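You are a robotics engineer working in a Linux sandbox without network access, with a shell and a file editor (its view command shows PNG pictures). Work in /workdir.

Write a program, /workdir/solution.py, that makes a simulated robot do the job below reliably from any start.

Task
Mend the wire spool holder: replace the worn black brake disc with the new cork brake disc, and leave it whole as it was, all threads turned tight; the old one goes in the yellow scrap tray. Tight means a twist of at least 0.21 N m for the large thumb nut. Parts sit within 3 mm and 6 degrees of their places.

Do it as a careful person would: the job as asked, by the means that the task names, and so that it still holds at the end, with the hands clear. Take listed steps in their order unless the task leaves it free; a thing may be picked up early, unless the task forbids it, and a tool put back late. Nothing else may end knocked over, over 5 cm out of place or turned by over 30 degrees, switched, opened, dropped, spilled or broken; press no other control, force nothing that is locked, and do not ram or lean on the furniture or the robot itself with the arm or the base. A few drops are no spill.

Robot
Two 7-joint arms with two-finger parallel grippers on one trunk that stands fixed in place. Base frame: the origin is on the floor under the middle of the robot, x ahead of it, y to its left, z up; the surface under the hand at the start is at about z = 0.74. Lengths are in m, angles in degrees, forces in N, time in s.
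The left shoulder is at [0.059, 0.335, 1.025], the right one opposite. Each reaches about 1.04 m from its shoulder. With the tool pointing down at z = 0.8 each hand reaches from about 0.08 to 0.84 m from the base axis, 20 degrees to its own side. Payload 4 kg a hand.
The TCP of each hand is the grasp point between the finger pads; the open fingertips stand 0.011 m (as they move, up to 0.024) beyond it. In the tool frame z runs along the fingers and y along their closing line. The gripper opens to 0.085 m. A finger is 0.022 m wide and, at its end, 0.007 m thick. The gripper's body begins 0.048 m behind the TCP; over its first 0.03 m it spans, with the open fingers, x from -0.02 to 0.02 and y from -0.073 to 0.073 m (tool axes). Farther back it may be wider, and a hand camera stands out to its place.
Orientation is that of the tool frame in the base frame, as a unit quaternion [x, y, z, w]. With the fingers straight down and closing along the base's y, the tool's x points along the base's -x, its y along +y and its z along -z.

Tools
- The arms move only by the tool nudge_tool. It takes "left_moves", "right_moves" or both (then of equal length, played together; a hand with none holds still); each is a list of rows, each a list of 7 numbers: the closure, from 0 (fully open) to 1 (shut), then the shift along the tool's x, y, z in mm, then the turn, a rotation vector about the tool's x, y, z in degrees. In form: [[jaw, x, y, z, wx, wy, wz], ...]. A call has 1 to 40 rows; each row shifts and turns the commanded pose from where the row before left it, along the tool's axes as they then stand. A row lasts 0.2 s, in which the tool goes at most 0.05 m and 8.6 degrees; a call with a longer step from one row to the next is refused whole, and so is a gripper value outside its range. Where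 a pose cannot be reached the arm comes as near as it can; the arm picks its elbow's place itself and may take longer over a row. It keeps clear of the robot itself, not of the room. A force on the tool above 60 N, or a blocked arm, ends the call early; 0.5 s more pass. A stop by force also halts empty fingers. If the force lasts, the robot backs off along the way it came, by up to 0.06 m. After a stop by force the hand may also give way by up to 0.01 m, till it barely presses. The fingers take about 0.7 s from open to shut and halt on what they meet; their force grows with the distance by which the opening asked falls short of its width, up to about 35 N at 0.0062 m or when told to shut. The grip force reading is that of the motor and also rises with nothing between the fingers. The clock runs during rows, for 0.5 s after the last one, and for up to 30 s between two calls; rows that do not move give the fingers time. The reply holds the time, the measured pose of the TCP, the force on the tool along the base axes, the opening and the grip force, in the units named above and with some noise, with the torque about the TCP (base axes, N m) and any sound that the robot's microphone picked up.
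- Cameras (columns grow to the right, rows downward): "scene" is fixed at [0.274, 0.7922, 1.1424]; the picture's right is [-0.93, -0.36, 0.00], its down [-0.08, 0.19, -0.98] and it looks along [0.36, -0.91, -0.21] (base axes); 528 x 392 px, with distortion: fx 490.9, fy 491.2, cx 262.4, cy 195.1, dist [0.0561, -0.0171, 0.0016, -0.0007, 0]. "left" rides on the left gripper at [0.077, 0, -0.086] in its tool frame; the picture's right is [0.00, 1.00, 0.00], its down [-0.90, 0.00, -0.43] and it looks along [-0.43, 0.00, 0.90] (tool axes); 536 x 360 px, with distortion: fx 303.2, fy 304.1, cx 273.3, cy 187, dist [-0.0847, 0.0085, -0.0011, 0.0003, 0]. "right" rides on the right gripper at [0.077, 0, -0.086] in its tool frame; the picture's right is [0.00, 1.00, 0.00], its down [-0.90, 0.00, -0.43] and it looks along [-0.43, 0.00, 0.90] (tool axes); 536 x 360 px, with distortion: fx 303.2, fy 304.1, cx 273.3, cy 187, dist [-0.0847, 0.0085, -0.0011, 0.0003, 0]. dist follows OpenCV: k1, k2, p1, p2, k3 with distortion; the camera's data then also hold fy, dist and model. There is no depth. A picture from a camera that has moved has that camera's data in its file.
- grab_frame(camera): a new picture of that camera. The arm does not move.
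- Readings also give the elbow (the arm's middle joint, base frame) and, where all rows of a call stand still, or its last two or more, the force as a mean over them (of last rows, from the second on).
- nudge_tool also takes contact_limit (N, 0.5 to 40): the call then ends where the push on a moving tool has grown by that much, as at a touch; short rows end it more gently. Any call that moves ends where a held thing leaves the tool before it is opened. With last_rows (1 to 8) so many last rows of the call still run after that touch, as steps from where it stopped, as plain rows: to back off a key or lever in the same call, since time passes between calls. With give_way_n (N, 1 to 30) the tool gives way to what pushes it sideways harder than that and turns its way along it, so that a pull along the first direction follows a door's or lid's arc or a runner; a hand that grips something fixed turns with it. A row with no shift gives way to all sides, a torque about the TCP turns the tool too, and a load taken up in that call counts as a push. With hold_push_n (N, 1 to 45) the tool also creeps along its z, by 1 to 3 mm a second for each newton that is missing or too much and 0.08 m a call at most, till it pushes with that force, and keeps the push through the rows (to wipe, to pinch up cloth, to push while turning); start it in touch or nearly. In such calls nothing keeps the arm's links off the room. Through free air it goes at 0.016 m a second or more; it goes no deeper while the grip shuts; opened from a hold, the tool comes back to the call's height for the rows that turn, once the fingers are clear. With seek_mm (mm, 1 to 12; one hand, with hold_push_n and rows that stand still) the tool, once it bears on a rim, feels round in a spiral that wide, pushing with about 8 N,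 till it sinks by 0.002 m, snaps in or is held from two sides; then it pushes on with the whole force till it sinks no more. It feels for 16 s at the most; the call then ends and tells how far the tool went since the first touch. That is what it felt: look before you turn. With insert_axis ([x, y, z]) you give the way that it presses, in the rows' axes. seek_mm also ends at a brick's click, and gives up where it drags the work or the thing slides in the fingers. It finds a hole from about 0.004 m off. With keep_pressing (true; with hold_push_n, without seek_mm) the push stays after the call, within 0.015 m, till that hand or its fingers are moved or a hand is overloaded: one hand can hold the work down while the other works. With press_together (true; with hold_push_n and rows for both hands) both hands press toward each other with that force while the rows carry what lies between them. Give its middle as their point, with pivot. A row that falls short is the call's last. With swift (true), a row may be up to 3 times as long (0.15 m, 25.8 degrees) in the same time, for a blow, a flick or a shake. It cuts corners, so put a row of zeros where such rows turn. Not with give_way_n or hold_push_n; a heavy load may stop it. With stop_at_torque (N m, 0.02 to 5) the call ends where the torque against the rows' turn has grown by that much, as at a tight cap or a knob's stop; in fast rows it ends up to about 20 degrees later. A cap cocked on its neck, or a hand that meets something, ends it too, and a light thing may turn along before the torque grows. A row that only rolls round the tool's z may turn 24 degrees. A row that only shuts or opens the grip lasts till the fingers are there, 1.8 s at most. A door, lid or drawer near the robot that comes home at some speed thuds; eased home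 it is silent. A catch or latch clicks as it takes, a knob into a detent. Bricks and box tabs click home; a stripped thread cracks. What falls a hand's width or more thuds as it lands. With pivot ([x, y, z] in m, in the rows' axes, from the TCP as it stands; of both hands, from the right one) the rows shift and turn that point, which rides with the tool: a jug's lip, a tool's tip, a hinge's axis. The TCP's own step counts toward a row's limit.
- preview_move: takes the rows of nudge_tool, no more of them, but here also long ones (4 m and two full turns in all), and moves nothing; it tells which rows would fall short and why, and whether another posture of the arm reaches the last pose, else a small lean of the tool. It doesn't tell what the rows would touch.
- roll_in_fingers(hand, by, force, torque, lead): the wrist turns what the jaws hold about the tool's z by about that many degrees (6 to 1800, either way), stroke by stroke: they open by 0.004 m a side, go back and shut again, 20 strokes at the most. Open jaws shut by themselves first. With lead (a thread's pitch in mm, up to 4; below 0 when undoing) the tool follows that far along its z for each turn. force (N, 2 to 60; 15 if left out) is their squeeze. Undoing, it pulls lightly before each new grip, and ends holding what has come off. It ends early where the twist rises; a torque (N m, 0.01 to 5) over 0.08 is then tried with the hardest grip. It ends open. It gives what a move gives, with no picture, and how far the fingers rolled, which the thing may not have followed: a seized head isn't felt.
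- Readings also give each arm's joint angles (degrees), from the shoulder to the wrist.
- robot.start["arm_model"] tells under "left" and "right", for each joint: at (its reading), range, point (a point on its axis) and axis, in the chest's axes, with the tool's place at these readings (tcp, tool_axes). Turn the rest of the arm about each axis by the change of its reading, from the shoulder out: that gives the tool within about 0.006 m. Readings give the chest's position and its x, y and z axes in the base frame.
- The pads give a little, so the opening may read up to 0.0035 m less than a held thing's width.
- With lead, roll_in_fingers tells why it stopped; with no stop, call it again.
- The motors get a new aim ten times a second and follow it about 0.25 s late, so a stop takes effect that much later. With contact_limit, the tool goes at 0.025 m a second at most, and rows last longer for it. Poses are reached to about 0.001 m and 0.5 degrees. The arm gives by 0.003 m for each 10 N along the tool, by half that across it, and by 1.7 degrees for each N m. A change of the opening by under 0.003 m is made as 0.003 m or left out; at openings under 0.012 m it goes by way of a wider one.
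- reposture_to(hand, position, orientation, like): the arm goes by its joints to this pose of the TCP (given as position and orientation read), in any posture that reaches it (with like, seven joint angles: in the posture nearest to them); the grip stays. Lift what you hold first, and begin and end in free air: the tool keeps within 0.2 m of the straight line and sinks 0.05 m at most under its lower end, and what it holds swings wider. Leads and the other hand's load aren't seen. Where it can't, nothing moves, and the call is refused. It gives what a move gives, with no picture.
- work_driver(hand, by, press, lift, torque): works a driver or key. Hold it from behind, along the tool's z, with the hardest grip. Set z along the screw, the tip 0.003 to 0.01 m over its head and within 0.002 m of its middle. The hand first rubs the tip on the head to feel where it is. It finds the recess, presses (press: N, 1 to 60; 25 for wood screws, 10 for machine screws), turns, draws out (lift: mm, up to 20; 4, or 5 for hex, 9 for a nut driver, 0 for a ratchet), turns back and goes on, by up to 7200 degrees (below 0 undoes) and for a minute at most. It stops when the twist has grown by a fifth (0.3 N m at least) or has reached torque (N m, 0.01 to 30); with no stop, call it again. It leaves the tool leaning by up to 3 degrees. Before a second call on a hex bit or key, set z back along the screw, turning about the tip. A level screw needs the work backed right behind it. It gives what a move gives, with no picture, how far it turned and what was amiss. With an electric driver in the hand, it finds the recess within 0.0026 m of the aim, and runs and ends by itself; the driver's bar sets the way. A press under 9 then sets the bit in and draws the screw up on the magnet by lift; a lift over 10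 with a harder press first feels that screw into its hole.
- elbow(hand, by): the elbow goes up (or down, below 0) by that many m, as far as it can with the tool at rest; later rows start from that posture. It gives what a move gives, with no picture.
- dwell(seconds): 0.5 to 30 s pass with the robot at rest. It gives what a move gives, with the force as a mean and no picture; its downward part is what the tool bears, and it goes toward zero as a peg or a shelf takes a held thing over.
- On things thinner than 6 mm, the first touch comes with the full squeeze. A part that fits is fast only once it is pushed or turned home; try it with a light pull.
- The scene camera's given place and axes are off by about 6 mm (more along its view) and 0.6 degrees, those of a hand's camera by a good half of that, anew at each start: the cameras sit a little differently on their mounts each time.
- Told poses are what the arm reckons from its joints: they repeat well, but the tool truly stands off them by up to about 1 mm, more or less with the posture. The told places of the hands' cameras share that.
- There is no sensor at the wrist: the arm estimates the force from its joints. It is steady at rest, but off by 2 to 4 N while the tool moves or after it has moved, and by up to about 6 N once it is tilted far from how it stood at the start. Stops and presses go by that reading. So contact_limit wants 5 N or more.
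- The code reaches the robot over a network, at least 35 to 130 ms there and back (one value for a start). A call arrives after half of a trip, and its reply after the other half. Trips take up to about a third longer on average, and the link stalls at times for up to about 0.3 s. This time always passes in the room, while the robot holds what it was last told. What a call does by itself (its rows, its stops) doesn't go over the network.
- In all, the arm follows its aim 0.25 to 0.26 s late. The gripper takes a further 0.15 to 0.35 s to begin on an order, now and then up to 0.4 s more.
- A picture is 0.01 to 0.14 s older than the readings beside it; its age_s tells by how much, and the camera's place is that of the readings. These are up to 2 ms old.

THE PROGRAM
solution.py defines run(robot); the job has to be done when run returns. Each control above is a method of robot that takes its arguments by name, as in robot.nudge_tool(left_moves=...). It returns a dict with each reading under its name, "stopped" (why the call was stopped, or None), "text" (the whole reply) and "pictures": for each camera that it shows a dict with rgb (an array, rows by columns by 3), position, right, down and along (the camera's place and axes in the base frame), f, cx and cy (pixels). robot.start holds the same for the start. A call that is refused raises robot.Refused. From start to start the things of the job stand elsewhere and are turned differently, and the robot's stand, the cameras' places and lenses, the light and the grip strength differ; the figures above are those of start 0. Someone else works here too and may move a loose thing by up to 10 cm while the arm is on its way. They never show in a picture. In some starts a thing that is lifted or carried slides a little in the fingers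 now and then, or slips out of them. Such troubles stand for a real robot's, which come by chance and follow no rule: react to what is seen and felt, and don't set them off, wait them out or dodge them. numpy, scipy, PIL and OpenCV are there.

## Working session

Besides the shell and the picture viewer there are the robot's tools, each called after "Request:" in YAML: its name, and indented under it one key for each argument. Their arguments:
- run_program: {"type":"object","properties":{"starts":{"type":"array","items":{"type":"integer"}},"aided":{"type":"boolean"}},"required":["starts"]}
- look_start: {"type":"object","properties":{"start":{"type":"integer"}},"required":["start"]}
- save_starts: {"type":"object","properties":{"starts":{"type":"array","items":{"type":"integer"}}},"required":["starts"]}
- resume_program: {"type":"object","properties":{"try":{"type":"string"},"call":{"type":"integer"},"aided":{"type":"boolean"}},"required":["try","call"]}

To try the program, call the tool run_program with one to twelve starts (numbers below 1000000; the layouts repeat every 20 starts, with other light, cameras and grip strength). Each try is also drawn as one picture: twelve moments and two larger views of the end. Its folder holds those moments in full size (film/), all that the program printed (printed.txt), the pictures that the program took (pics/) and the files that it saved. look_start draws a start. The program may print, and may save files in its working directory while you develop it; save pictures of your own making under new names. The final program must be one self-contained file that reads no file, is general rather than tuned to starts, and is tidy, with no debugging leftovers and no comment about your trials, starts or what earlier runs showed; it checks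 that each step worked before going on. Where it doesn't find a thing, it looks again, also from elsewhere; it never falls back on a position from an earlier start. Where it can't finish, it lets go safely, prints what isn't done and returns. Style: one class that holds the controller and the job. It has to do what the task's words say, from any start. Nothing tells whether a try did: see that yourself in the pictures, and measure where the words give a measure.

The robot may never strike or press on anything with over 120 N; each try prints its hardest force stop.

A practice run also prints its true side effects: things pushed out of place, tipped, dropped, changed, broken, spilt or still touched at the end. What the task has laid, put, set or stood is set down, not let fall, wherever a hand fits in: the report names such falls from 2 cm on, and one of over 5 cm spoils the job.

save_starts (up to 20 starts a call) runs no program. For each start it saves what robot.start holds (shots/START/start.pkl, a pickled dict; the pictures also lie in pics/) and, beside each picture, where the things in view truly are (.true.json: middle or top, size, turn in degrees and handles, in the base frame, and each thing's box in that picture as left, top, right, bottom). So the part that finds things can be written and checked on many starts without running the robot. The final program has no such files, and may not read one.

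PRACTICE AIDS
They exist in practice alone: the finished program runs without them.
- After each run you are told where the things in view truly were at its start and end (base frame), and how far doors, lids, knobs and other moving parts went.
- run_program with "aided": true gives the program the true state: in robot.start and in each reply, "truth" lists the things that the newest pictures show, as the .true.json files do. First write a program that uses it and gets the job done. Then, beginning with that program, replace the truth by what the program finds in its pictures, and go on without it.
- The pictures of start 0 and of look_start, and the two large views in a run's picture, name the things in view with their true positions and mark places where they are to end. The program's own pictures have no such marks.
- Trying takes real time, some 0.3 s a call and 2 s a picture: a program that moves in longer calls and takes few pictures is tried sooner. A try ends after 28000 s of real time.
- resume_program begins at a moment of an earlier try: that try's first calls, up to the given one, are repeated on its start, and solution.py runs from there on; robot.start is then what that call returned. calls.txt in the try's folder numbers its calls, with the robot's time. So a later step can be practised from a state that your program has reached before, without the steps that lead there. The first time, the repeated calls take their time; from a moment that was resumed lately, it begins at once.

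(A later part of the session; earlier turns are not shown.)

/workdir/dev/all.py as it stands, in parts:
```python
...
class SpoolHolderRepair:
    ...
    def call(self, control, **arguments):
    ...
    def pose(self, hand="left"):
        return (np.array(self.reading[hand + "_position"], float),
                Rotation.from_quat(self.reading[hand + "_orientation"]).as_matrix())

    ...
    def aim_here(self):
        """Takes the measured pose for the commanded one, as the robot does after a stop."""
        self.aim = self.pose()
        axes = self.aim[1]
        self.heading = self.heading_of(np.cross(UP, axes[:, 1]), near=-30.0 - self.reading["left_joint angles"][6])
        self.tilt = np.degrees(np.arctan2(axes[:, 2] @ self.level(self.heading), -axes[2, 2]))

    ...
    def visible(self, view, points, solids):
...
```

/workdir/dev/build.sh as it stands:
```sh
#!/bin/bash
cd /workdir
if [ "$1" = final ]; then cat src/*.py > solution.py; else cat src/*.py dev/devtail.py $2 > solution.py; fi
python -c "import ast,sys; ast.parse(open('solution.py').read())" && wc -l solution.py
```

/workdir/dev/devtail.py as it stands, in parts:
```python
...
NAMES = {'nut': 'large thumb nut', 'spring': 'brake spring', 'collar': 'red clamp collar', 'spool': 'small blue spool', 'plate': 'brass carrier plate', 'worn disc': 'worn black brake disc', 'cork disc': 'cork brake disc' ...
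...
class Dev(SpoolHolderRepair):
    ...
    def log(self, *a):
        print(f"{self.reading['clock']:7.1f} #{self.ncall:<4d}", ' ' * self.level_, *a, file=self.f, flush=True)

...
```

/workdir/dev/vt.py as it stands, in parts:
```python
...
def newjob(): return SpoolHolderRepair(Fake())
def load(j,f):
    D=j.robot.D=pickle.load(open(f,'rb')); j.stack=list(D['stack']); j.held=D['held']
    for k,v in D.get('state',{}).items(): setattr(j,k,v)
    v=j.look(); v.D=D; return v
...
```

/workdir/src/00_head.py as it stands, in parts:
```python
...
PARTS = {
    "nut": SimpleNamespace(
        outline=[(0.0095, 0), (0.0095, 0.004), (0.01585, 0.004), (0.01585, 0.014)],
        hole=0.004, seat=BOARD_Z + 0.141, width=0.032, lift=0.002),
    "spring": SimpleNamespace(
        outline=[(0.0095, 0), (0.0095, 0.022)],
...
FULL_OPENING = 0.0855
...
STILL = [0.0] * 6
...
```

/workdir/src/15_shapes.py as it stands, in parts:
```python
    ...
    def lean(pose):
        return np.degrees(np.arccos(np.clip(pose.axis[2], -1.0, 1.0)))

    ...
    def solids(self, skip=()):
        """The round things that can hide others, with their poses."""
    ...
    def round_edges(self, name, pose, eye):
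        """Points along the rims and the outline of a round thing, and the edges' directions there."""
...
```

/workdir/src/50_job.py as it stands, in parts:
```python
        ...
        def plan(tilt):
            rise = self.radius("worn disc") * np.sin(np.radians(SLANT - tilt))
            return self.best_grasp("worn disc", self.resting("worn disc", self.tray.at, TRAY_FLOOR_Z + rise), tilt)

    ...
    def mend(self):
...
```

```bash
cd /workdir; cp -r src dev/src_v3; cat > dev/drop2.py <<'EOF'


SEED = 5


class Drop(Dev):
    def __init__(self, robot):
        super().__init__(robot)
        self.rng = rng = np.random.default_rng(SEED + int(1e4 * abs(robot.start['left_position'][0])) + int(robot.start['pictures']['left']['rgb'].sum() % 1000))
        off = str(rng.choice(['nut', 'spring', 'collar', 'spool', 'spool', 'plate', 'worn disc']))
        on = str(rng.choice([n for n in ['nut', 'spring', 'collar', 'spool', 'spool', 'plate', 'cork disc'] if n != off]))
        self.plan = {(off, False): int(rng.integers(0, 9)), (on, True): int(rng.integers(1, 9))}
        print('plan', self.plan)

    def play(self, rows, hand='left', **options):
        key = self.held and (self.held.name, 'put_on' in self.where or 'start_nut' in self.where)
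        if key in self.plan and not options and 'travel' in self.where and np.abs(np.array(rows)[:, 1:4]).sum() > 40:
            i = self.plan[key]
            if i >= len(rows):
                self.plan[key] -= len(rows)
            else:
                del self.plan[key]
                jaw = 1 - (PARTS[key[0]].width + 0.004) / FULL_OPENING
                rows = [list(r) for r in rows[:i + 4]]
                rows += [[1.0] + STILL] * (i + 4 - len(rows))
                rows = rows[:i] + [[jaw] + r[1:] for r in rows[i:]] + [[jaw] + STILL] * 2 + [[1.0] + STILL]
                self.log('DROP', key); print('DROP', key, 'call', self.ncall)
                self.call('nudge_tool', left_moves=rows)
                self.call('nudge_tool', left_moves=[[1.0] + STILL])
                self.aim_here()
                return 'dropped'
        return super().play(rows, hand, **options)

    def find_fallen(self, name):
        try:
            return super().find_fallen(name)
        finally:
            t = self.truth.get(NAMES[name], {})
            print('   ', name, 'truly', t.get('centre'), 'tilt', t.get('tilt'), 'LOST' if name in self.fallen else 'on spindle' if name in self.stack else 'found %s %.0f' % (self.loose[name].at.round(3), self.lean(self.loose[name])))


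def run(robot):
    job = Drop(robot)
    try:
        job.mend()
    except Exception:
        job.log(traceback.format_exc()); raise
    print('clock', job.reading['clock'], 'looks', job.n, 'calls', job.ncall)
EOF
dev/build.sh dev dev/drop2.py
```

```text
1632 solution.py
```

Request:
run_program:
  starts: [60,61,63,65,66,72,73,75]
  aided: true

```text
start 60: the program ran to its end; ended at 884 s after 522 calls; force stops 0; side effects: none; picture: runs/034_start60/film.png
truly, at the start (base frame, m): spool holder foot middle [0.534, 0.094, 0.831], turned -75.0 degrees; cork brake disc middle [0.707, 0.181, 0.756], turned -54.0 degrees; brass carrier plate middle [0.534, 0.094, 0.8], turned -75.0 degrees; small blue spool middle [0.534, 0.094, 0.831], turned -75.0 degrees; red clamp collar middle [0.534, 0.094, 0.864], turned -75.0 degrees; brake spring middle [0.534, 0.094, 0.882], turned -75.0 degrees; large thumb nut middle [0.534, 0.094, 0.9], turned -75.0 degrees; worn black brake disc middle [0.534, 0.094, 0.792], turned -75.0 degrees; scrap tray top [0.587, -0.069, 0.756], turned -89.0 degrees
truly, at the end (base frame, m): spool holder foot middle [0.534, 0.094, 0.831], turned -75.0 degrees; cork brake disc middle [0.534, 0.093, 0.792], turned -64.0 degrees; brass carrier plate middle [0.534, 0.094, 0.8], turned -85.0 degrees; small blue spool middle [0.534, 0.093, 0.831], turned -75.0 degrees; red clamp collar middle [0.534, 0.094, 0.864], turned -85.0 degrees; brake spring middle [0.535, 0.095, 0.882], turned -74.0 degrees; large thumb nut middle [0.534, 0.094, 0.9], turned -17.0 degrees; worn black brake disc middle [0.586, -0.066, 0.76], turned -56.0 degrees; scrap tray top [0.588, -0.069, 0.756], turned -89.0 degrees; spool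 holder board middle [0.583, 0.121, 0.746], turned -89.0 degrees; yellow scrap tray middle [0.588, -0.069, 0.764], turned -89.0 degrees
plan {('plate', False): 5, ('spool', True): 6}
DROP ('plate', False) call 177
Setback: the plate slipped out of the fingers.
    plate truly [0.655, 0.274, 0.756] tilt 0 found [0.655 0.273 0.756] 0
DROP ('spool', True) call 315
Setback: the spool slipped out of the fingers.
    spool truly [0.536, 0.338, 0.778] tilt 0 found [0.536 0.337 0.778] 0
The cork disc is fitted, the nut is tight and the worn disc lies in the tray.
clock 884.2 looks 76 calls 522

start 61: the program ran to its end; ended at 934 s after 529 calls; force stops 0; side effects: none; picture: runs/034_start61/film.png
truly, at the start (base frame, m): spool holder foot middle [0.502, 0.09, 0.831], turned -115.0 degrees; cork brake disc middle [0.455, 0.331, 0.756], turned -7.0 degrees; brass carrier plate middle [0.502, 0.09, 0.8], turned -115.0 degrees; small blue spool middle [0.502, 0.09, 0.831], turned -115.0 degrees; red clamp collar middle [0.502, 0.09, 0.864], turned -115.0 degrees; brake spring middle [0.502, 0.09, 0.882], turned -115.0 degrees; large thumb nut middle [0.502, 0.09, 0.9], turned -115.0 degrees; worn black brake disc middle [0.502, 0.09, 0.792], turned -115.0 degrees; scrap tray top [0.506, -0.11, 0.756], turned -92.0 degrees; yellow scrap tray middle [0.506, -0.11, 0.764], turned -92.0 degrees
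truly, at the end (base frame, m): spool holder foot middle [0.502, 0.091, 0.831], turned -115.0 degrees; cork brake disc middle [0.455, 0.331, 0.756], turned -7.0 degrees; brass carrier plate middle [0.424, -0.204, 0.756], turned -109.0 degrees; small blue spool middle [0.558, 0.312, 0.778], turned -115.0 degrees; red clamp collar middle [0.414, 0.217, 0.759], turned -110.0 degrees; brake spring middle [0.63, 0.053, 0.763], turned -113.0 degrees; large thumb nut middle [0.584, 0.219, 0.759], turned 125.0 degrees; worn black brake disc middle [0.502, 0.09, 0.792], turned -114.0 degrees; scrap tray top [0.506, -0.11, 0.756], turned -92.0 degrees; yellow scrap tray middle [0.506, -0.11, 0.764], turned -92.0 degrees; spool holder board middle [0.513, 0.08, 0.746], turned -92.0 degrees
plan {('plate', False): 7, ('spool', True): 1}
DROP ('plate', False) call 179
Setback: the plate slipped out of the fingers.
    plate truly [0.424, -0.204, 0.756] tilt 0 LOST
Setback: the arm did not get where it was sent.
    plate truly [0.424, -0.204, 0.756] tilt 0 LOST
Setback: the arm did not get where it was sent.
    plate truly [0.424, -0.204, 0.756] tilt 0 LOST
Setback: the arm did not get where it was sent.
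    plate truly [0.424, -0.204, 0.756] tilt 0 LOST
Setback: the arm did not get where it was sent.
    plate truly [0.424, -0.204, 0.756] tilt 0 LOST
Setback: the arm did not get where it was sent.
    plate truly [0.424, -0.204, 0.756] tilt 0 LOST
Setback: the arm did not get where it was sent.
    plate truly [0.424, -0.204, 0.756] tilt 0 LOST
Setback: the arm did not get where it was sent.
    plate truly [0.424, -0.204, 0.756] tilt 0 LOST
Setback: the arm did not get where it was sent.
    plate truly [0.424, -0.204, 0.756] tilt 0 LOST
Setback: the arm did not get where it was sent.
    plate truly [0.424, -0.204, 0.756] tilt 0 LOST
Setback: the arm did not get where it was sent.
    plate truly [0.424, -0.204, 0.756] tilt 0 LOST
Setback: the arm did not get where it was sent.
    plate truly [0.424, -0.204, 0.756] tilt 0 LOST
Setback: the arm did not get where it was sent.
Not done: the plate is not back on the spindle; the spool is not back on the spindle; the collar is not back on the spindle; the spring is not back on the spindle; the nut is not back on the spindle; the cork disc is not fitted; the worn disc is not in the tray; the nut has not been tightened.
clock 934.0 looks 78 calls 529

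start 63: the program ran to its end; ended at 1282 s after 685 calls; force stops 0; side effects: none; picture: runs/034_start63/film.png
truly, at the start (base frame, m): spool holder foot middle [0.548, 0.069, 0.831], turned -69.0 degrees; cork brake disc middle [0.433, 0.205, 0.756], turned -114.0 degrees; brass carrier plate middle [0.548, 0.069, 0.8], turned -69.0 degrees; small blue spool middle [0.548, 0.069, 0.831], turned -69.0 degrees; red clamp collar middle [0.548, 0.069, 0.864], turned -69.0 degrees; brake spring middle [0.548, 0.069, 0.882], turned -69.0 degrees; large thumb nut middle [0.548, 0.069, 0.9], turned -69.0 degrees; worn black brake disc middle [0.548, 0.069, 0.792], turned -69.0 degrees; scrap tray top [0.551, -0.128, 0.756], turned -89.0 degrees; yellow scrap tray middle [0.551, -0.128, 0.764], turned -89.0 degrees
truly, at the end (base frame, m): spool holder foot middle [0.548, 0.068, 0.831], turned -69.0 degrees; cork brake disc middle [0.549, 0.068, 0.792], turned 7.0 degrees; brass carrier plate middle [0.548, 0.068, 0.8], turned -67.0 degrees; small blue spool middle [0.548, 0.068, 0.831], turned -78.0 degrees; red clamp collar middle [0.548, 0.068, 0.864], turned -70.0 degrees; brake spring middle [0.548, 0.069, 0.882], turned -69.0 degrees; large thumb nut middle [0.548, 0.068, 0.9], turned 11.0 degrees; worn black brake disc middle [0.55, -0.127, 0.76], turned 165.0 degrees; scrap tray top [0.552, -0.129, 0.756], turned -89.0 degrees; spool holder board middle [0.547, 0.062, 0.746], turned -89.0 degrees
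plan {('spool', False): 0, ('nut', True): 5}
DROP ('spool', False) call 155
Setback: the spool slipped out of the fingers.
    spool truly [0.574, 0.126, 0.798] tilt 0 found [0.573 0.125 0.798] 0
DROP ('nut', True) call 403
Setback: the nut slipped out of the fingers.
    nut truly [0.572, -0.061, 0.767] tilt 90 found [ 0.571 -0.061  0.768] 90
Setback: the nut is no longer where it was.
    nut truly [0.575, -0.038, 0.759] tilt 180 found [ 0.573 -0.038  0.759] 180
The cork disc is fitted, the nut is tight and the worn disc lies in the tray.
clock 1282.2 looks 110 calls 685

start 65: the program ran to its end; ended at 1490 s after 862 calls; force stops 0; side effects: none; picture: runs/034_start65/film.png
truly, at the start (base frame, m): spool holder foot middle [0.464, 0.103, 0.831], turned -78.0 degrees; cork brake disc middle [0.479, 0.3, 0.756], turned 73.0 degrees; brass carrier plate middle [0.464, 0.103, 0.8], turned -78.0 degrees; small blue spool middle [0.464, 0.103, 0.831], turned -78.0 degrees; red clamp collar middle [0.464, 0.103, 0.864], turned -78.0 degrees; brake spring middle [0.464, 0.103, 0.882], turned -78.0 degrees; large thumb nut middle [0.464, 0.103, 0.9], turned -78.0 degrees; worn black brake disc middle [0.464, 0.103, 0.792], turned -78.0 degrees; scrap tray top [0.446, -0.077, 0.756], turned -95.0 degrees; spool holder board middle [0.461, 0.112, 0.746], turned -95.0 degrees; yellow scrap tray middle [0.446, -0.077, 0.764], turned -95.0 degrees
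truly, at the end (base frame, m): spool holder foot middle [0.464, 0.103, 0.831], turned -78.0 degrees; cork brake disc middle [0.463, 0.103, 0.792], turned 73.0 degrees; brass carrier plate middle [0.464, 0.102, 0.8], turned -76.0 degrees; small blue spool middle [0.464, 0.103, 0.831], turned -77.0 degrees; red clamp collar middle [0.464, 0.102, 0.864], turned -77.0 degrees; brake spring middle [0.463, 0.103, 0.882], turned 22.0 degrees; large thumb nut middle [0.464, 0.103, 0.9], turned -107.0 degrees; worn black brake disc middle [0.445, -0.077, 0.76], turned -86.0 degrees; scrap tray top [0.446, -0.079, 0.756], turned -95.0 degrees; spool holder board middle [0.461, 0.112, 0.746], turned -95.0 degrees; yellow scrap tray middle [0.446, -0.079, 0.764], turned -95.0 degrees; spool holder leaflet middle [0.825, 0.168, 0.873], turned -98.0 degrees
plan {('nut', False): 5, ('spring', True): 5}
DROP ('nut', False) call 83
Setback: the nut slipped out of the fingers.
    nut truly [0.554, 0.138, 0.759] tilt 180 found [0.553 0.138 0.755] 2
Setback: the plate slipped out of the fingers.
    plate truly [0.463, 0.104, 0.8] tilt 0 on spindle
DROP ('spring', True) call 403
Setback: the spring slipped out of the fingers.
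    spring truly [0.446, 0.204, 0.761] tilt 90 found [0.445 0.204 0.76 ] 90
Setback: the spring has got away.
    spring truly [0.462, 0.247, 0.763] tilt 180 found [0.461 0.247 0.763] 0
Setback: the nut has slid in the fingers.
Setback: the nut is no longer where it was.
    nut truly [0.582, 0.175, 0.759] tilt 180 found [0.582 0.175 0.755] 1
Setback: the nut slipped out of the fingers.
    nut truly [0.531, 0.176, 0.759] tilt 180 found [0.53  0.176 0.759] 180
The cork disc is fitted, the nut is tight and the worn disc lies in the tray.
clock 1490.0 looks 140 calls 862

start 66: the program ran to its end; ended at 868 s after 516 calls; force stops 0; side effects: worn disc was dropped, not set down; picture: runs/034_start66/film.png
truly, at the start (base frame, m): spool holder foot middle [0.575, 0.091, 0.831], turned -127.0 degrees; cork brake disc middle [0.548, 0.238, 0.756], turned -110.0 degrees; brass carrier plate middle [0.575, 0.091, 0.8], turned -127.0 degrees; small blue spool middle [0.575, 0.091, 0.831], turned -127.0 degrees; red clamp collar middle [0.575, 0.091, 0.864], turned -127.0 degrees; brake spring middle [0.575, 0.091, 0.882], turned -127.0 degrees; large thumb nut middle [0.575, 0.091, 0.9], turned -127.0 degrees; worn black brake disc middle [0.575, 0.091, 0.792], turned -127.0 degrees; scrap tray top [0.593, -0.124, 0.756], turned -92.0 degrees; yellow scrap tray middle [0.593, -0.124, 0.764], turned -92.0 degrees; spool holder board middle [0.599, 0.066, 0.746], turned -92.0 degrees
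truly, at the end (base frame, m): spool holder foot middle [0.575, 0.091, 0.831], turned -127.0 degrees; cork brake disc middle [0.575, 0.09, 0.792], turned -109.0 degrees; brass carrier plate middle [0.575, 0.09, 0.8], turned -127.0 degrees; small blue spool middle [0.575, 0.09, 0.831], turned -132.0 degrees; red clamp collar middle [0.576, 0.091, 0.864], turned -137.0 degrees; brake spring middle [0.575, 0.091, 0.882], turned -125.0 degrees; large thumb nut middle [0.575, 0.091, 0.9], turned -71.0 degrees; worn black brake disc middle [0.589, -0.137, 0.76], turned -145.0 degrees; scrap tray top [0.594, -0.124, 0.756], turned -92.0 degrees; spool holder board middle [0.599, 0.066, 0.746], turned -92.0 degrees
plan {('worn disc', False): 6, ('spool', True): 4}
DROP ('worn disc', False) call 202
Setback: the worn disc slipped out of the fingers.
    worn disc truly [0.588, -0.137, 0.76] tilt 0 found [ 0.589 -0.136  0.76 ] 0
DROP ('spool', True) call 308
Setback: the spool slipped out of the fingers.
    spool truly [0.643, 0.305, 0.778] tilt 0 found [0.643 0.306 0.778] 0
The cork disc is fitted, the nut is tight and the worn disc lies in the tray.
clock 867.9 looks 75 calls 516

start 72: the program ran to its end; ended at 927 s after 564 calls; force stops 0; side effects: none; picture: runs/034_start72/film.png
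truly, at the start (base frame, m): spool holder foot middle [0.528, 0.169, 0.831], turned -115.0 degrees; cork brake disc middle [0.563, 0.39, 0.756], turned -125.0 degrees; brass carrier plate middle [0.528, 0.169, 0.8], turned -115.0 degrees; small blue spool middle [0.528, 0.169, 0.831], turned -115.0 degrees; red clamp collar middle [0.528, 0.169, 0.864], turned -115.0 degrees; brake spring middle [0.528, 0.169, 0.882], turned -115.0 degrees; large thumb nut middle [0.528, 0.169, 0.9], turned -115.0 degrees; worn black brake disc middle [0.528, 0.169, 0.792], turned -115.0 degrees; scrap tray top [0.561, -0.01, 0.756], turned -90.0 degrees; yellow scrap tray middle [0.561, -0.01, 0.764], turned -90.0 degrees
truly, at the end (base frame, m): spool holder foot middle [0.528, 0.169, 0.831], turned -115.0 degrees; cork brake disc middle [0.528, 0.169, 0.792], turned -134.0 degrees; brass carrier plate middle [0.528, 0.169, 0.8], turned 137.0 degrees; small blue spool middle [0.529, 0.169, 0.831], turned -113.0 degrees; red clamp collar middle [0.528, 0.169, 0.864], turned -114.0 degrees; brake spring middle [0.528, 0.17, 0.882], turned -113.0 degrees; large thumb nut middle [0.528, 0.169, 0.9], turned -67.0 degrees; worn black brake disc middle [0.561, -0.01, 0.76], turned -126.0 degrees; scrap tray top [0.562, -0.012, 0.756], turned -90.0 degrees; spool holder board middle [0.562, 0.179, 0.746], turned -90.0 degrees; yellow scrap tray middle [0.562, -0.012, 0.764], turned -90.0 degrees
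plan {('plate', False): 1, ('cork disc', True): 2}
DROP ('plate', False) call 182
Setback: the plate slipped out of the fingers.
    plate truly [0.514, 0.104, 0.776] tilt 0 found [0.514 0.105 0.776] 0
Setback: the worn disc slipped out of the fingers.
    worn disc truly [0.528, 0.169, 0.792] tilt 0 on spindle
DROP ('cork disc', True) call 282
Setback: the cork disc slipped out of the fingers.
    cork disc truly [0.566, 0.39, 0.756] tilt 0 found [0.565 0.391 0.756] 0
The cork disc is fitted, the nut is tight and the worn disc lies in the tray.
clock 927.4 looks 79 calls 564

start 73: the program ran to its end; ended at 1006 s after 565 calls; force stops 0; side effects: none; picture: runs/034_start73/film.png
truly, at the start (base frame, m): spool holder foot middle [0.657, 0.098, 0.831], turned -74.0 degrees; cork brake disc middle [0.609, 0.369, 0.756], turned -67.0 degrees; brass carrier plate middle [0.657, 0.098, 0.8], turned -74.0 degrees; small blue spool middle [0.657, 0.098, 0.831], turned -74.0 degrees; red clamp collar middle [0.657, 0.098, 0.864], turned -74.0 degrees; brake spring middle [0.657, 0.098, 0.882], turned -74.0 degrees; large thumb nut middle [0.657, 0.098, 0.9], turned -74.0 degrees; worn black brake disc middle [0.657, 0.098, 0.792], turned -74.0 degrees; scrap tray top [0.644, -0.065, 0.756], turned -88.0 degrees
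truly, at the end (base frame, m): spool holder foot middle [0.657, 0.098, 0.831], turned -74.0 degrees; cork brake disc middle [0.658, 0.098, 0.792], turned -72.0 degrees; brass carrier plate middle [0.658, 0.098, 0.8], turned -75.0 degrees; small blue spool middle [0.658, 0.098, 0.831], turned -16.0 degrees; red clamp collar middle [0.658, 0.098, 0.864], turned -74.0 degrees; brake spring middle [0.658, 0.099, 0.882], turned -68.0 degrees; large thumb nut middle [0.657, 0.098, 0.9], turned -18.0 degrees; worn black brake disc middle [0.646, -0.062, 0.76], turned -65.0 degrees; scrap tray top [0.646, -0.066, 0.756], turned -88.0 degrees; spool holder board middle [0.639, 0.125, 0.746], turned -88.0 degrees; yellow scrap tray middle [0.646, -0.066, 0.764], turned -88.0 degrees
truly, parts that move: brown mailer right inner wall turns from 90 (shut) to 0 (open) degrees: -0 at the start, -0 to -0 on the way, -0 at the end
plan {('spool', False): 0, ('cork disc', True): 4}
DROP ('spool', False) call 149
Setback: the spool slipped out of the fingers.
    spool truly [0.686, 0.286, 0.779] tilt 90 found [0.688 0.287 0.778] 90
DROP ('cork disc', True) call 247
Setback: the cork disc slipped out of the fingers.
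    cork disc truly [0.611, 0.371, 0.756] tilt 0 found [0.612 0.372 0.756] 0
The cork disc is fitted, the nut is tight and the worn disc lies in the tray.
clock 1006.2 looks 86 calls 565

start 75: the program ran to its end; ended at 1815 s after 1011 calls; force stops 0; side effects: none; picture: runs/034_start75/film.png
truly, at the start (base frame, m): spool holder foot middle [0.639, 0.071, 0.831], turned -96.0 degrees; cork brake disc middle [0.781, 0.1, 0.756], turned 99.0 degrees; brass carrier plate middle [0.639, 0.071, 0.8], turned -96.0 degrees; small blue spool middle [0.639, 0.071, 0.831], turned -96.0 degrees; red clamp collar middle [0.639, 0.071, 0.864], turned -96.0 degrees; brake spring middle [0.639, 0.071, 0.882], turned -96.0 degrees; large thumb nut middle [0.639, 0.071, 0.9], turned -96.0 degrees; worn black brake disc middle [0.639, 0.071, 0.792], turned -96.0 degrees; scrap tray top [0.679, -0.125, 0.756], turned -91.0 degrees
truly, at the end (base frame, m): spool holder foot middle [0.639, 0.071, 0.831], turned -96.0 degrees; cork brake disc middle [0.639, 0.071, 0.792], turned 178.0 degrees; brass carrier plate middle [0.638, 0.07, 0.8], turned -96.0 degrees; small blue spool middle [0.638, 0.071, 0.831], turned -98.0 degrees; red clamp collar middle [0.639, 0.071, 0.864], turned -86.0 degrees; brake spring middle [0.64, 0.071, 0.882], turned -148.0 degrees; large thumb nut middle [0.639, 0.071, 0.9], turned -86.0 degrees; worn black brake disc middle [0.68, -0.126, 0.76], turned -175.0 degrees; scrap tray top [0.681, -0.126, 0.756], turned -91.0 degrees; spool holder board middle [0.682, 0.065, 0.746], turned -91.0 degrees
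plan {('spool', False): 1, ('spring', True): 7}
DROP ('spool', False) call 153
Setback: the spool slipped out of the fingers.
    spool truly [0.632, 0.139, 0.798] tilt 0 found [0.631 0.138 0.798] 0
DROP ('spring', True) call 384
Setback: the spring slipped out of the fingers.
    spring truly [0.49, 0.156, 0.749] tilt 90 found [0.489 0.155 0.748] 90
Setback: the spring is no longer where it was.
    spring truly [0.49, 0.156, 0.749] tilt 90 found [0.489 0.156 0.748] 90
Setback: the spring has got away.
    spring truly [0.56, 0.245, 0.763] tilt 180 found [0.663 0.059 0.786] 20
Setback: the spring has got away.
    spring truly [0.56, 0.245, 0.763] tilt 180 found [0.661 0.089 0.781] 90
Setback: the spring has got away.
    spring truly [0.56, 0.245, 0.763] tilt 180 found [0.655 0.091 0.781] 90
Setback: the spring has got away.
    spring truly [0.56, 0.245, 0.763] tilt 180 found [0.56  0.244 0.763] 0
The cork disc is fitted, the nut is tight and the worn disc lies in the tray.
clock 1814.8 looks 184 calls 1011
```

```bash
cd /workdir; echo 61; grep -m1 -B14 "did not get" runs/034_start61/log.txt | cut -c1-250; echo 75; sed -n '/DROP (.spring/,$p' runs/034_start75/log.txt | grep -v " \. \|travel\|LOOK\|fit_holder\|find_holder\|find_tray\|go_home\|heading_for\|spindle\|look_at\|find_part \(nut\|worn\)" | cut -c1-170 | head -90
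```

```text
61
  340.5 #194    > search plate fn
  340.5 #194     > go_home
  341.7 #195      . nudge_tool 1 [0.5018, 0.0995, 0.9609] F [-2.9, 2.2, 0.4] w 0.085 J [-19, 36, -23, 104, -53, 56, 127] 
  345.3 #196      . nudge_tool 15 [0.4798, 0.1806, 0.9604] F [-0.8, -0.8, 0.6] w 0.085 J [4, 25, -22, 93, 10, 64, 152] 
  346.8 #197      . nudge_tool 4 [0.4792, 0.1814, 1.0908] F [-0.2, -0.9, -0.4] w 0.085 J [3, 20, -24, 76, 8, 86, 154] 
  348.1 #198      . reposture_to 0 [0.4798, 0.1803, 1.0893] F [-1.3, 0.8, -1.1] w 0.085 J [-4, 22, -35, 76, 12, 86, 150] 
  348.9 #199      . nudge_tool 1 [0.4797, 0.1796, 1.0903] F [-1.5, -0.8, 0.7] w 0.085 J [-3, 22, -35, 75, 12, 87, 149] 
  349.8 #200     . nudge_tool 1 [0.4798, 0.1796, 1.0902] F [-1.5, -0.8, 0.6] w 0.085 J [-3, 22, -35, 75, 12, 87, 149] 
  350.9 #202     LOOK 27 h -180 t 0
  350.9 #202     < fit_any_way_up plate <at=[ 0.4242 -0.202   0.7565] axis=[0. 0. 1.] support=1>  cpu 1.1
  350.9 #202     > examine plate [ 0.4242 -0.202   0.7565]
  350.9 #202      > travel [ 0.3652 -0.2124  0.95  ] -170 0
  353.6 #203       . nudge_tool 4 [0.4798, 0.1803, 0.9503] F [-1.7, 0.2, 1.2] w 0.085 J [-3, 28, -33, 94, 17, 64, 145] 
  356.6 #204       . nudge_tool 12 [0.3703, -0.199, 0.9494] F [-1.5, 1.1, 0.2] w 0.085 J [48, 50, -28, 53, 22, 82, 99] 
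  356.6 #204      ! travel the arm did not get where it was sent
75
  617.8 #384      DROP ('spring', True)
  620.6 #385   ! put_on the spring slipped out of the fingers
  620.6 #385   > recover
  631.8 #394   > find_fallen spring
  640.3 #399    > search spring fn
  650.5 #407     < fit_any_way_up spring <at=[0.6364 0.0783 0.7819] axis=[ 0.534  -0.8455  0.0008] support=0.9048>  cpu 1.0
  650.5 #407     > examine spring [0.6364 0.0783 0.7819]
  672.3 #419      < fit_any_way_up spring <at=[0.6364 0.0783 0.783 ] axis=[0. 0. 1.] support=0>  cpu 0.5
  672.3 #419     < fit_any_way_up spring <at=[0.741  0.0191 0.7614] axis=[-0.3807 -0.9247 -0.0003] support=0.7>  cpu 1.1
  672.3 #419     > examine spring [0.741  0.0191 0.7614]
  686.8 #427      < fit_any_way_up spring <at=[0.741  0.0191 0.763 ] axis=[0. 0. 1.] support=0>  cpu 2.6
  686.8 #427     < fit_any_way_up spring <at=[0.4831 0.1531 0.7526] axis=[-0.1994  0.0085  0.9799] support=0.6731>  cpu 1.3
  696.2 #430     < fit_any_way_up spring <at=[0.6601 0.0881 0.7816] axis=[ 0.7429 -0.6694 -0.0001] support=1>  cpu 0.3
  696.2 #430     > examine spring [0.6601 0.0881 0.7816]
  714.1 #442      < fit_any_way_up spring <at=[0.6601 0.0881 0.783 ] axis=[0. 0. 1.] support=0>  cpu 0.5
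  714.1 #442     < fit_any_way_up spring <at=[0.6878 0.0924 0.7816] axis=[-0.0218 -0.9998 -0.0003] support=1>  cpu 1.1
  714.1 #442     > examine spring [0.6878 0.0924 0.7816]
  741.8 #454      < fit_any_way_up spring <at=[0.6799 0.0825 0.7816] axis=[-0.9965 -0.0831 -0.0056] support=0.3659>  cpu 3.2
  741.8 #454     < fit_any_way_up spring <at=[0.6762 0.0537 0.783 ] axis=[0. 0. 1.] support=1>  cpu 1.2
  741.8 #454     < fit_any_way_up spring <at=[0.8029 0.0655 0.7668] axis=[0.5743 0.0005 0.8186] support=0.7791>  cpu 1.2
  741.8 #454     < fit_any_way_up spring <at=[ 0.7733 -0.0018  0.7656] axis=[-0.0455 -0.3325  0.942 ] support=0.7529>  cpu 1.2
  741.8 #454     > examine spring [ 0.7733 -0.0018  0.7656]
  760.4 #462      < fit_any_way_up spring <at=[ 0.7733 -0.0018  0.763 ] axis=[0. 0. 1.] support=0>  cpu 2.3
  767.7 #465     < fit_any_way_up spring <at=[0.7451 0.1481 0.7616] axis=[ 0.6439 -0.7651  0.0008] support=0.7536>  cpu 1.1
  767.7 #465     > examine spring [0.7451 0.1481 0.7616]
  791.1 #478      < fit_any_way_up spring <at=[0.7274 0.1301 0.7612] axis=[-0.9435 -0.3312 -0.0009] support=0.1709>  cpu 3.4
  791.1 #478     < fit_any_way_up spring <at=[0.7402 0.0327 0.7656] axis=[ 0.062  -0.3536  0.9333] support=0.7125>  cpu 1.1
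  791.1 #478     > examine spring [0.7402 0.0327 0.7656]
  807.3 #486      < fit_any_way_up spring <at=[0.7402 0.0327 0.763 ] axis=[0. 0. 1.] support=0>  cpu 2.5
  807.3 #486     < fit_any_way_up spring <at=[0.4886 0.1514 0.7495] axis=[-0.996   0.0893 -0.0016] support=0.8462>  cpu 1.2
  807.3 #486     > examine spring [0.4886 0.1514 0.7495]
  828.8 #497      < fit_any_way_up spring <at=[0.4893 0.1554 0.7478] axis=[ 0.9822 -0.1877  0.0007] support=0.5876>  cpu 3.2
  828.8 #497     < examine <at=[0.4893 0.1554 0.7478] axis=[ 0.9822 -0.1877  0.0007] support=0.5876> ERR [-0.7 -0.6 -1.2] tilt 90 cpu 3.3
  828.8 #497    < search <at=[0.4893 0.1554 0.7478] axis=[ 0.9822 -0.1877  0.0007] support=0.5876>  cpu 31.2
  828.8 #497   > put_on spring
  828.8 #497    > pick spring
  828.8 #497     > rearrange spring
  828.8 #497      > take spring -10.82 -12 0
  837.4 #501       < find_part spring <at=[0.4886 0.1556 0.7478] axis=[ 0.9864 -0.1644  0.0007] support=0.5667> ERR [-1.4 -0.4 -1.2] tilt 90 cpu 0.1
  838.6 #503       < find_part spring <at=[0.4887 0.1554 0.7478] axis=[ 0.9899 -0.1416  0.0007] support=0.6374> ERR [-1.3 -0.6 -1.2] tilt 90 cpu 0.1
  846.9 #511       < find_part spring None  cpu 0.2
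  846.9 #511      ! take the spring is no longer where it was
  846.9 #511     ! rearrange the spring is no longer where it was
  846.9 #511    ! pick the spring is no longer where it was
  846.9 #511   ! put_on the spring is no longer where it was
  846.9 #511   > recover
  867.1 #520   > find_fallen spring
  876.3 #525    > search spring fn
  887.1 #533     < fit_any_way_up spring <at=[0.4892 0.1554 0.7494] axis=[-0.1527 -0.9883  0.0008] support=0.7174>  cpu 1.2
  887.1 #533     > examine spring [0.4892 0.1554 0.7494]
  904.0 #545      < fit_any_way_up spring <at=[0.4893 0.1561 0.7482] axis=[ 0.9897 -0.1434  0.0025] support=0.6081>  cpu 3.4
  904.0 #545     < examine <at=[0.4893 0.1561 0.7482] axis=[ 0.9897 -0.1434  0.0025] support=0.6081> ERR [-0.7  0.1 -0.8] tilt 90 cpu 3.6
  904.0 #545    < search <at=[0.4893 0.1561 0.7482] axis=[ 0.9897 -0.1434  0.0025] support=0.6081>  cpu 4.8
  904.0 #545   > put_on spring
  904.0 #545    > pick spring
  904.0 #545     > rearrange spring
  904.0 #545      > take spring -8.246 -12 0
  912.3 #549       < find_part spring <at=[0.4892 0.155  0.7482] axis=[ 0.9901 -0.1407  0.0025] support=0.5889> ERR [-0.8 -1.  -0.8] tilt 90 cpu 0.1
  913.5 #551       < find_part spring <at=[0.4891 0.155  0.7482] axis=[ 0.9892 -0.1464  0.0025] support=0.5778> ERR [-0.9 -1.  -0.8] tilt 90 cpu 0.1
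  919.0 #556       < find_part spring <at=[0.4869 0.1556 0.7482] axis=[ 0.9884 -0.1519  0.0025] support=0.5222> ERR [-3.1 -0.4 -0.8] tilt 90 cpu 0.1
  920.3 #557      < take True  cpu 0.3
  920.3 #557      > park 65
  920.3 #557       < free_spot (<at=[0.558 0.242 0.763] axis=[0. 0. 1.]>,-90)  cpu 0.4
  920.3 #557       > set_down [0.558 0.242 0.763] 0.752 -90 65
  920.3 #557        > hover [0.558 0.242 0.763] 0.752 -90 65
  929.7 #562         < check_hold [ 0.0001 -0.0009  0.    ] ERR [ 0.1 -1.6 -2. ] tilt 167 cpu 0.1
  936.3 #567        < find_part spring <at=[0.5594 0.2447 0.763 ] axis=[0. 0. 1.] support=0.73> ERR [-0.6 -0.3  0. ] tilt 180 cpu 0.1
  936.3 #567      > locate spring
  936.3 #567       > examine spring [0.5594 0.2447 0.763 ]
  954.9 #579        < fit_any_way_up spring <at=[0.5593 0.244  0.763 ] axis=[0. 0. 1.] support=0.5541>  cpu 3.1
  954.9 #579      ! locate the spring has got away
  954.9 #579     ! rearrange the spring has got away
  954.9 #579    ! pick the spring has got away
  954.9 #579   ! put_on the spring has got away
  954.9 #579   > recover
  971.3 #587   > find_fallen spring
  979.9 #592    > search spring fn
  990.0 #600     < fit_any_way_up spring <at=[0.5598 0.2447 0.7659] axis=[-0.3344 -0.2056  0.9197] support=0.7238>  cpu 1.2
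  990.0 #600     > examine spring [0.5598 0.2447 0.7659]
 1006.7 #612      < fit_any_way_up spring <at=[0.5598 0.244  0.763 ] axis=[0. 0. 1.] support=0.5507>  cpu 3.4
 1006.7 #612     < fit_any_way_up spring <at=[0.6404 0.081  0.7819] axis=[ 0.4484 -0.8938  0.001 ] support=0.9259>  cpu 0.9
 1006.7 #612     > examine spring [0.6404 0.081  0.7819]
 1035.0 #623      < fit_any_way_up spring <at=[0.6421 0.0815 0.7815] axis=[ 0.1641 -0.9864 -0.0004] support=0.4118>  cpu 1.1
 1035.0 #623     < fit_any_way_up spring <at=[0.7479 0.0245 0.7616] axis=[-0.4608 -0.8875  0.0007] support=0.7258>  cpu 1.0
 1035.0 #623     > examine spring [0.7479 0.0245 0.7616]
 1051.0 #631      < fit_any_way_up spring <at=[0.7479 0.0245 0.763 ] axis=[0. 0. 1.] support=0>  cpu 2.1
 1058.6 #634     < fit_any_way_up spring <at=[0.5536 0.2411 0.7656] axis=[-0.0044  0.3039  0.9527] support=0.8864>  cpu 1.1
 1058.6 #634     < fit_any_way_up spring <at=[0.5825 0.112  0.7618] axis=[-0.7008 -0.7134  0.0005] support=0.5978>  cpu 1.1
 1058.6 #634     > examine spring [0.5825 0.112  0.7618]
 1079.5 #646      < fit_any_way_up spring <at=[0.5941 0.1269 0.7853] axis=[ 0.2756 -0.1724  0.9457] support=0.1667>  cpu 3.3
```

```bash
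cd /workdir; for r in 034_start60 034_start63 034_start65 034_start72 034_start73 034_start75 028_start42; do echo $r $(grep "> set_down" runs/$r/log.txt | head -1 | sed 's/.*\]//') "|" $(grep "> take nut" runs/$r/log.txt | sed 's/.*take nut//' | tr '\n' ';') "|" $(grep roll_in runs/$r/log.txt | sed 's/.*\] //' | cut -c1-60| tr '\n' ';'); done
```

```text
034_start60 0.752 -90 0 | -90 0; | the twist at the wrist rose to the torque asked for;the twist at the wrist rose to the torque asked for;;
034_start63 0.752 -90 0 | -90 0; -90 -1 0; -90 -1 0; -120 -45 0; -90 0; | the twist at the wrist rose to the torque asked for;the twist at the wrist rose to the torque asked for;the twist at the wrist rose to the torque asked for;
034_start65 0.752 -90 0 | -10 0; -90 0; -90 0; 10 0 -0.006; -80 65 0; -60 0; | the twist at the wrist rose to the torque asked for;the twist at the wrist rose to the torque asked for;the twist at the wrist rose to the torque asked for;
034_start72 0.752 -90 0 | -90 0; | the twist at the wrist rose to the torque asked for;the twist at the wrist rose to the torque asked for;the twist at the wrist rose to the torque asked for;
034_start73 0.752 -90 0 | -90 0; -90 0; | the twist at the wrist rose to the torque asked for;the twist at the wrist rose to the torque asked for;the twist at the wrist rose to the torque asked for;
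034_start75 0.752 -90 0 | -40 0; | the twist at the wrist rose to the torque asked for;the twist at the wrist rose to the torque asked for;the twist at the wrist rose to the torque asked for;
028_start42 0.752 -120 -33.94 | -90 65 0; -90 0; | the twist at the wrist rose to the torque asked for;the twist at the wrist rose to the torque asked for;the twist at the wrist rose to the torque asked for;
```

```bash
cd /workdir; sed -n '/DROP (.spring/,$p' runs/034_start75/log.txt | grep "< examine\|drag_clear\|> take" | cut -c1-170; cat > /tmp/t.py <<'EOF'
import sys; sys.path.insert(0,'/workdir/dev')
from vt import *
import collections
j=newjob(); d=collections.defaultdict(list)
for f in sorted(glob.glob('runs/034_start6[036]/p*.pkl')+glob.glob('runs/034_start7[235]/p*.pkl')):
    tag=f.split('_',2)[-1][:-4]
    if tag in('survey','search','recover'): continue
    v=load(j,f)
    if j.holder is None: continue
    S=j.solids()
    if j.held: name,kind=j.held.name,'held'
    elif tag=='look_at_holder' and j.stack: name,kind=j.stack[-1],'spindle'
    elif tag in('take','set_down'):
        name=min(j.loose,key=lambda n:np.linalg.norm((j.loose[n].at-j.pose()[0])[:2])); kind='loose'
        if name not in S: continue
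    else: continue
    p=j.round_edges(name,S[name],v.eye)[0]
    d[name,kind].append(j.visible(v,p,S).mean())
for k in sorted(d): print(k,len(d[k]),np.percentile(d[k],[0,10,50,100]))
EOF
python /tmp/t.py
```

```text
  828.8 #497     < examine <at=[0.4893 0.1554 0.7478] axis=[ 0.9822 -0.1877  0.0007] support=0.5876> ERR [-0.7 -0.6 -1.2] tilt 90 cpu 3.3
  828.8 #497      > take spring -10.82 -12 0
  904.0 #545     < examine <at=[0.4893 0.1561 0.7482] axis=[ 0.9897 -0.1434  0.0025] support=0.6081> ERR [-0.7  0.1 -0.8] tilt 90 cpu 3.6
  904.0 #545      > take spring -8.246 -12 0
 1154.4 #680     < examine <at=[0.6627 0.059  0.7855] axis=[0.1672 0.3005 0.939 ] support=1> ERR [ 102.7 -186.    22.5] tilt 180 cpu 2.8
 1299.2 #757     < examine <at=[0.6611 0.0886 0.7815] axis=[-0.4521 -0.892   0.0002] support=0.9375> ERR [ 101.1 -156.4   18.5] tilt 180 cpu 1.1
 1440.2 #835     < examine <at=[0.6552 0.0914 0.7815] axis=[ 0.3171 -0.9484  0.0002] support=1> ERR [  95.2 -153.6   18.5] tilt 180 cpu 0.9
 1542.2 #887     < examine <at=[0.5598 0.2441 0.763 ] axis=[0. 0. 1.] support=0.5932> ERR [-0.2 -0.9  0. ] tilt 180 cpu 3.6
 1542.2 #887     > take spring -60 55
 1599.7 #919     > take nut -40 0
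('collar', 'held') 18 [0.68 0.68 0.69 0.7 ]
('collar', 'loose') 24 [0.75 0.75 0.75 0.76]
('collar', 'spindle') 18 [0.6  0.61 0.62 0.62]
('cork disc', 'held') 7 [0.52 0.57 0.61 0.62]
('cork disc', 'loose') 24 [0.67 0.68 0.68 0.68]
('cork disc', 'spindle') 6 [0.53 0.53 0.54 0.55]
('nut', 'held') 21 [0.34 0.34 0.35 0.6 ]
('nut', 'loose') 35 [0.43 0.43 0.46 0.71]
('nut', 'spindle') 18 [0.38 0.38 0.38 0.39]
('plate', 'held') 16 [0.57 0.58 0.59 0.6 ]
('plate', 'loose') 22 [0.65 0.66 0.66 0.68]
('plate', 'spindle') 17 [0.52 0.52 0.53 0.54]
('spool', 'held') 16 [0.26 0.26 0.28 0.4 ]
('spool', 'loose') 31 [0.24 0.28 0.31 0.54]
('spool', 'spindle') 12 [0.26 0.26 0.27 0.29]
('spring', 'held') 19 [0.44 0.48 0.52 0.57]
('spring', 'loose') 34 [0.68 0.68 0.77 0.78]
('spring', 'spindle') 14 [0.7  0.71 0.71 0.71]
('worn disc', 'held') 16 [0.58 0.59 0.6  0.62]
('worn disc', 'loose') 5 [0.66 0.66 0.66 0.67]
('worn disc', 'spindle') 9 [0.52 0.53 0.54 0.55]
```

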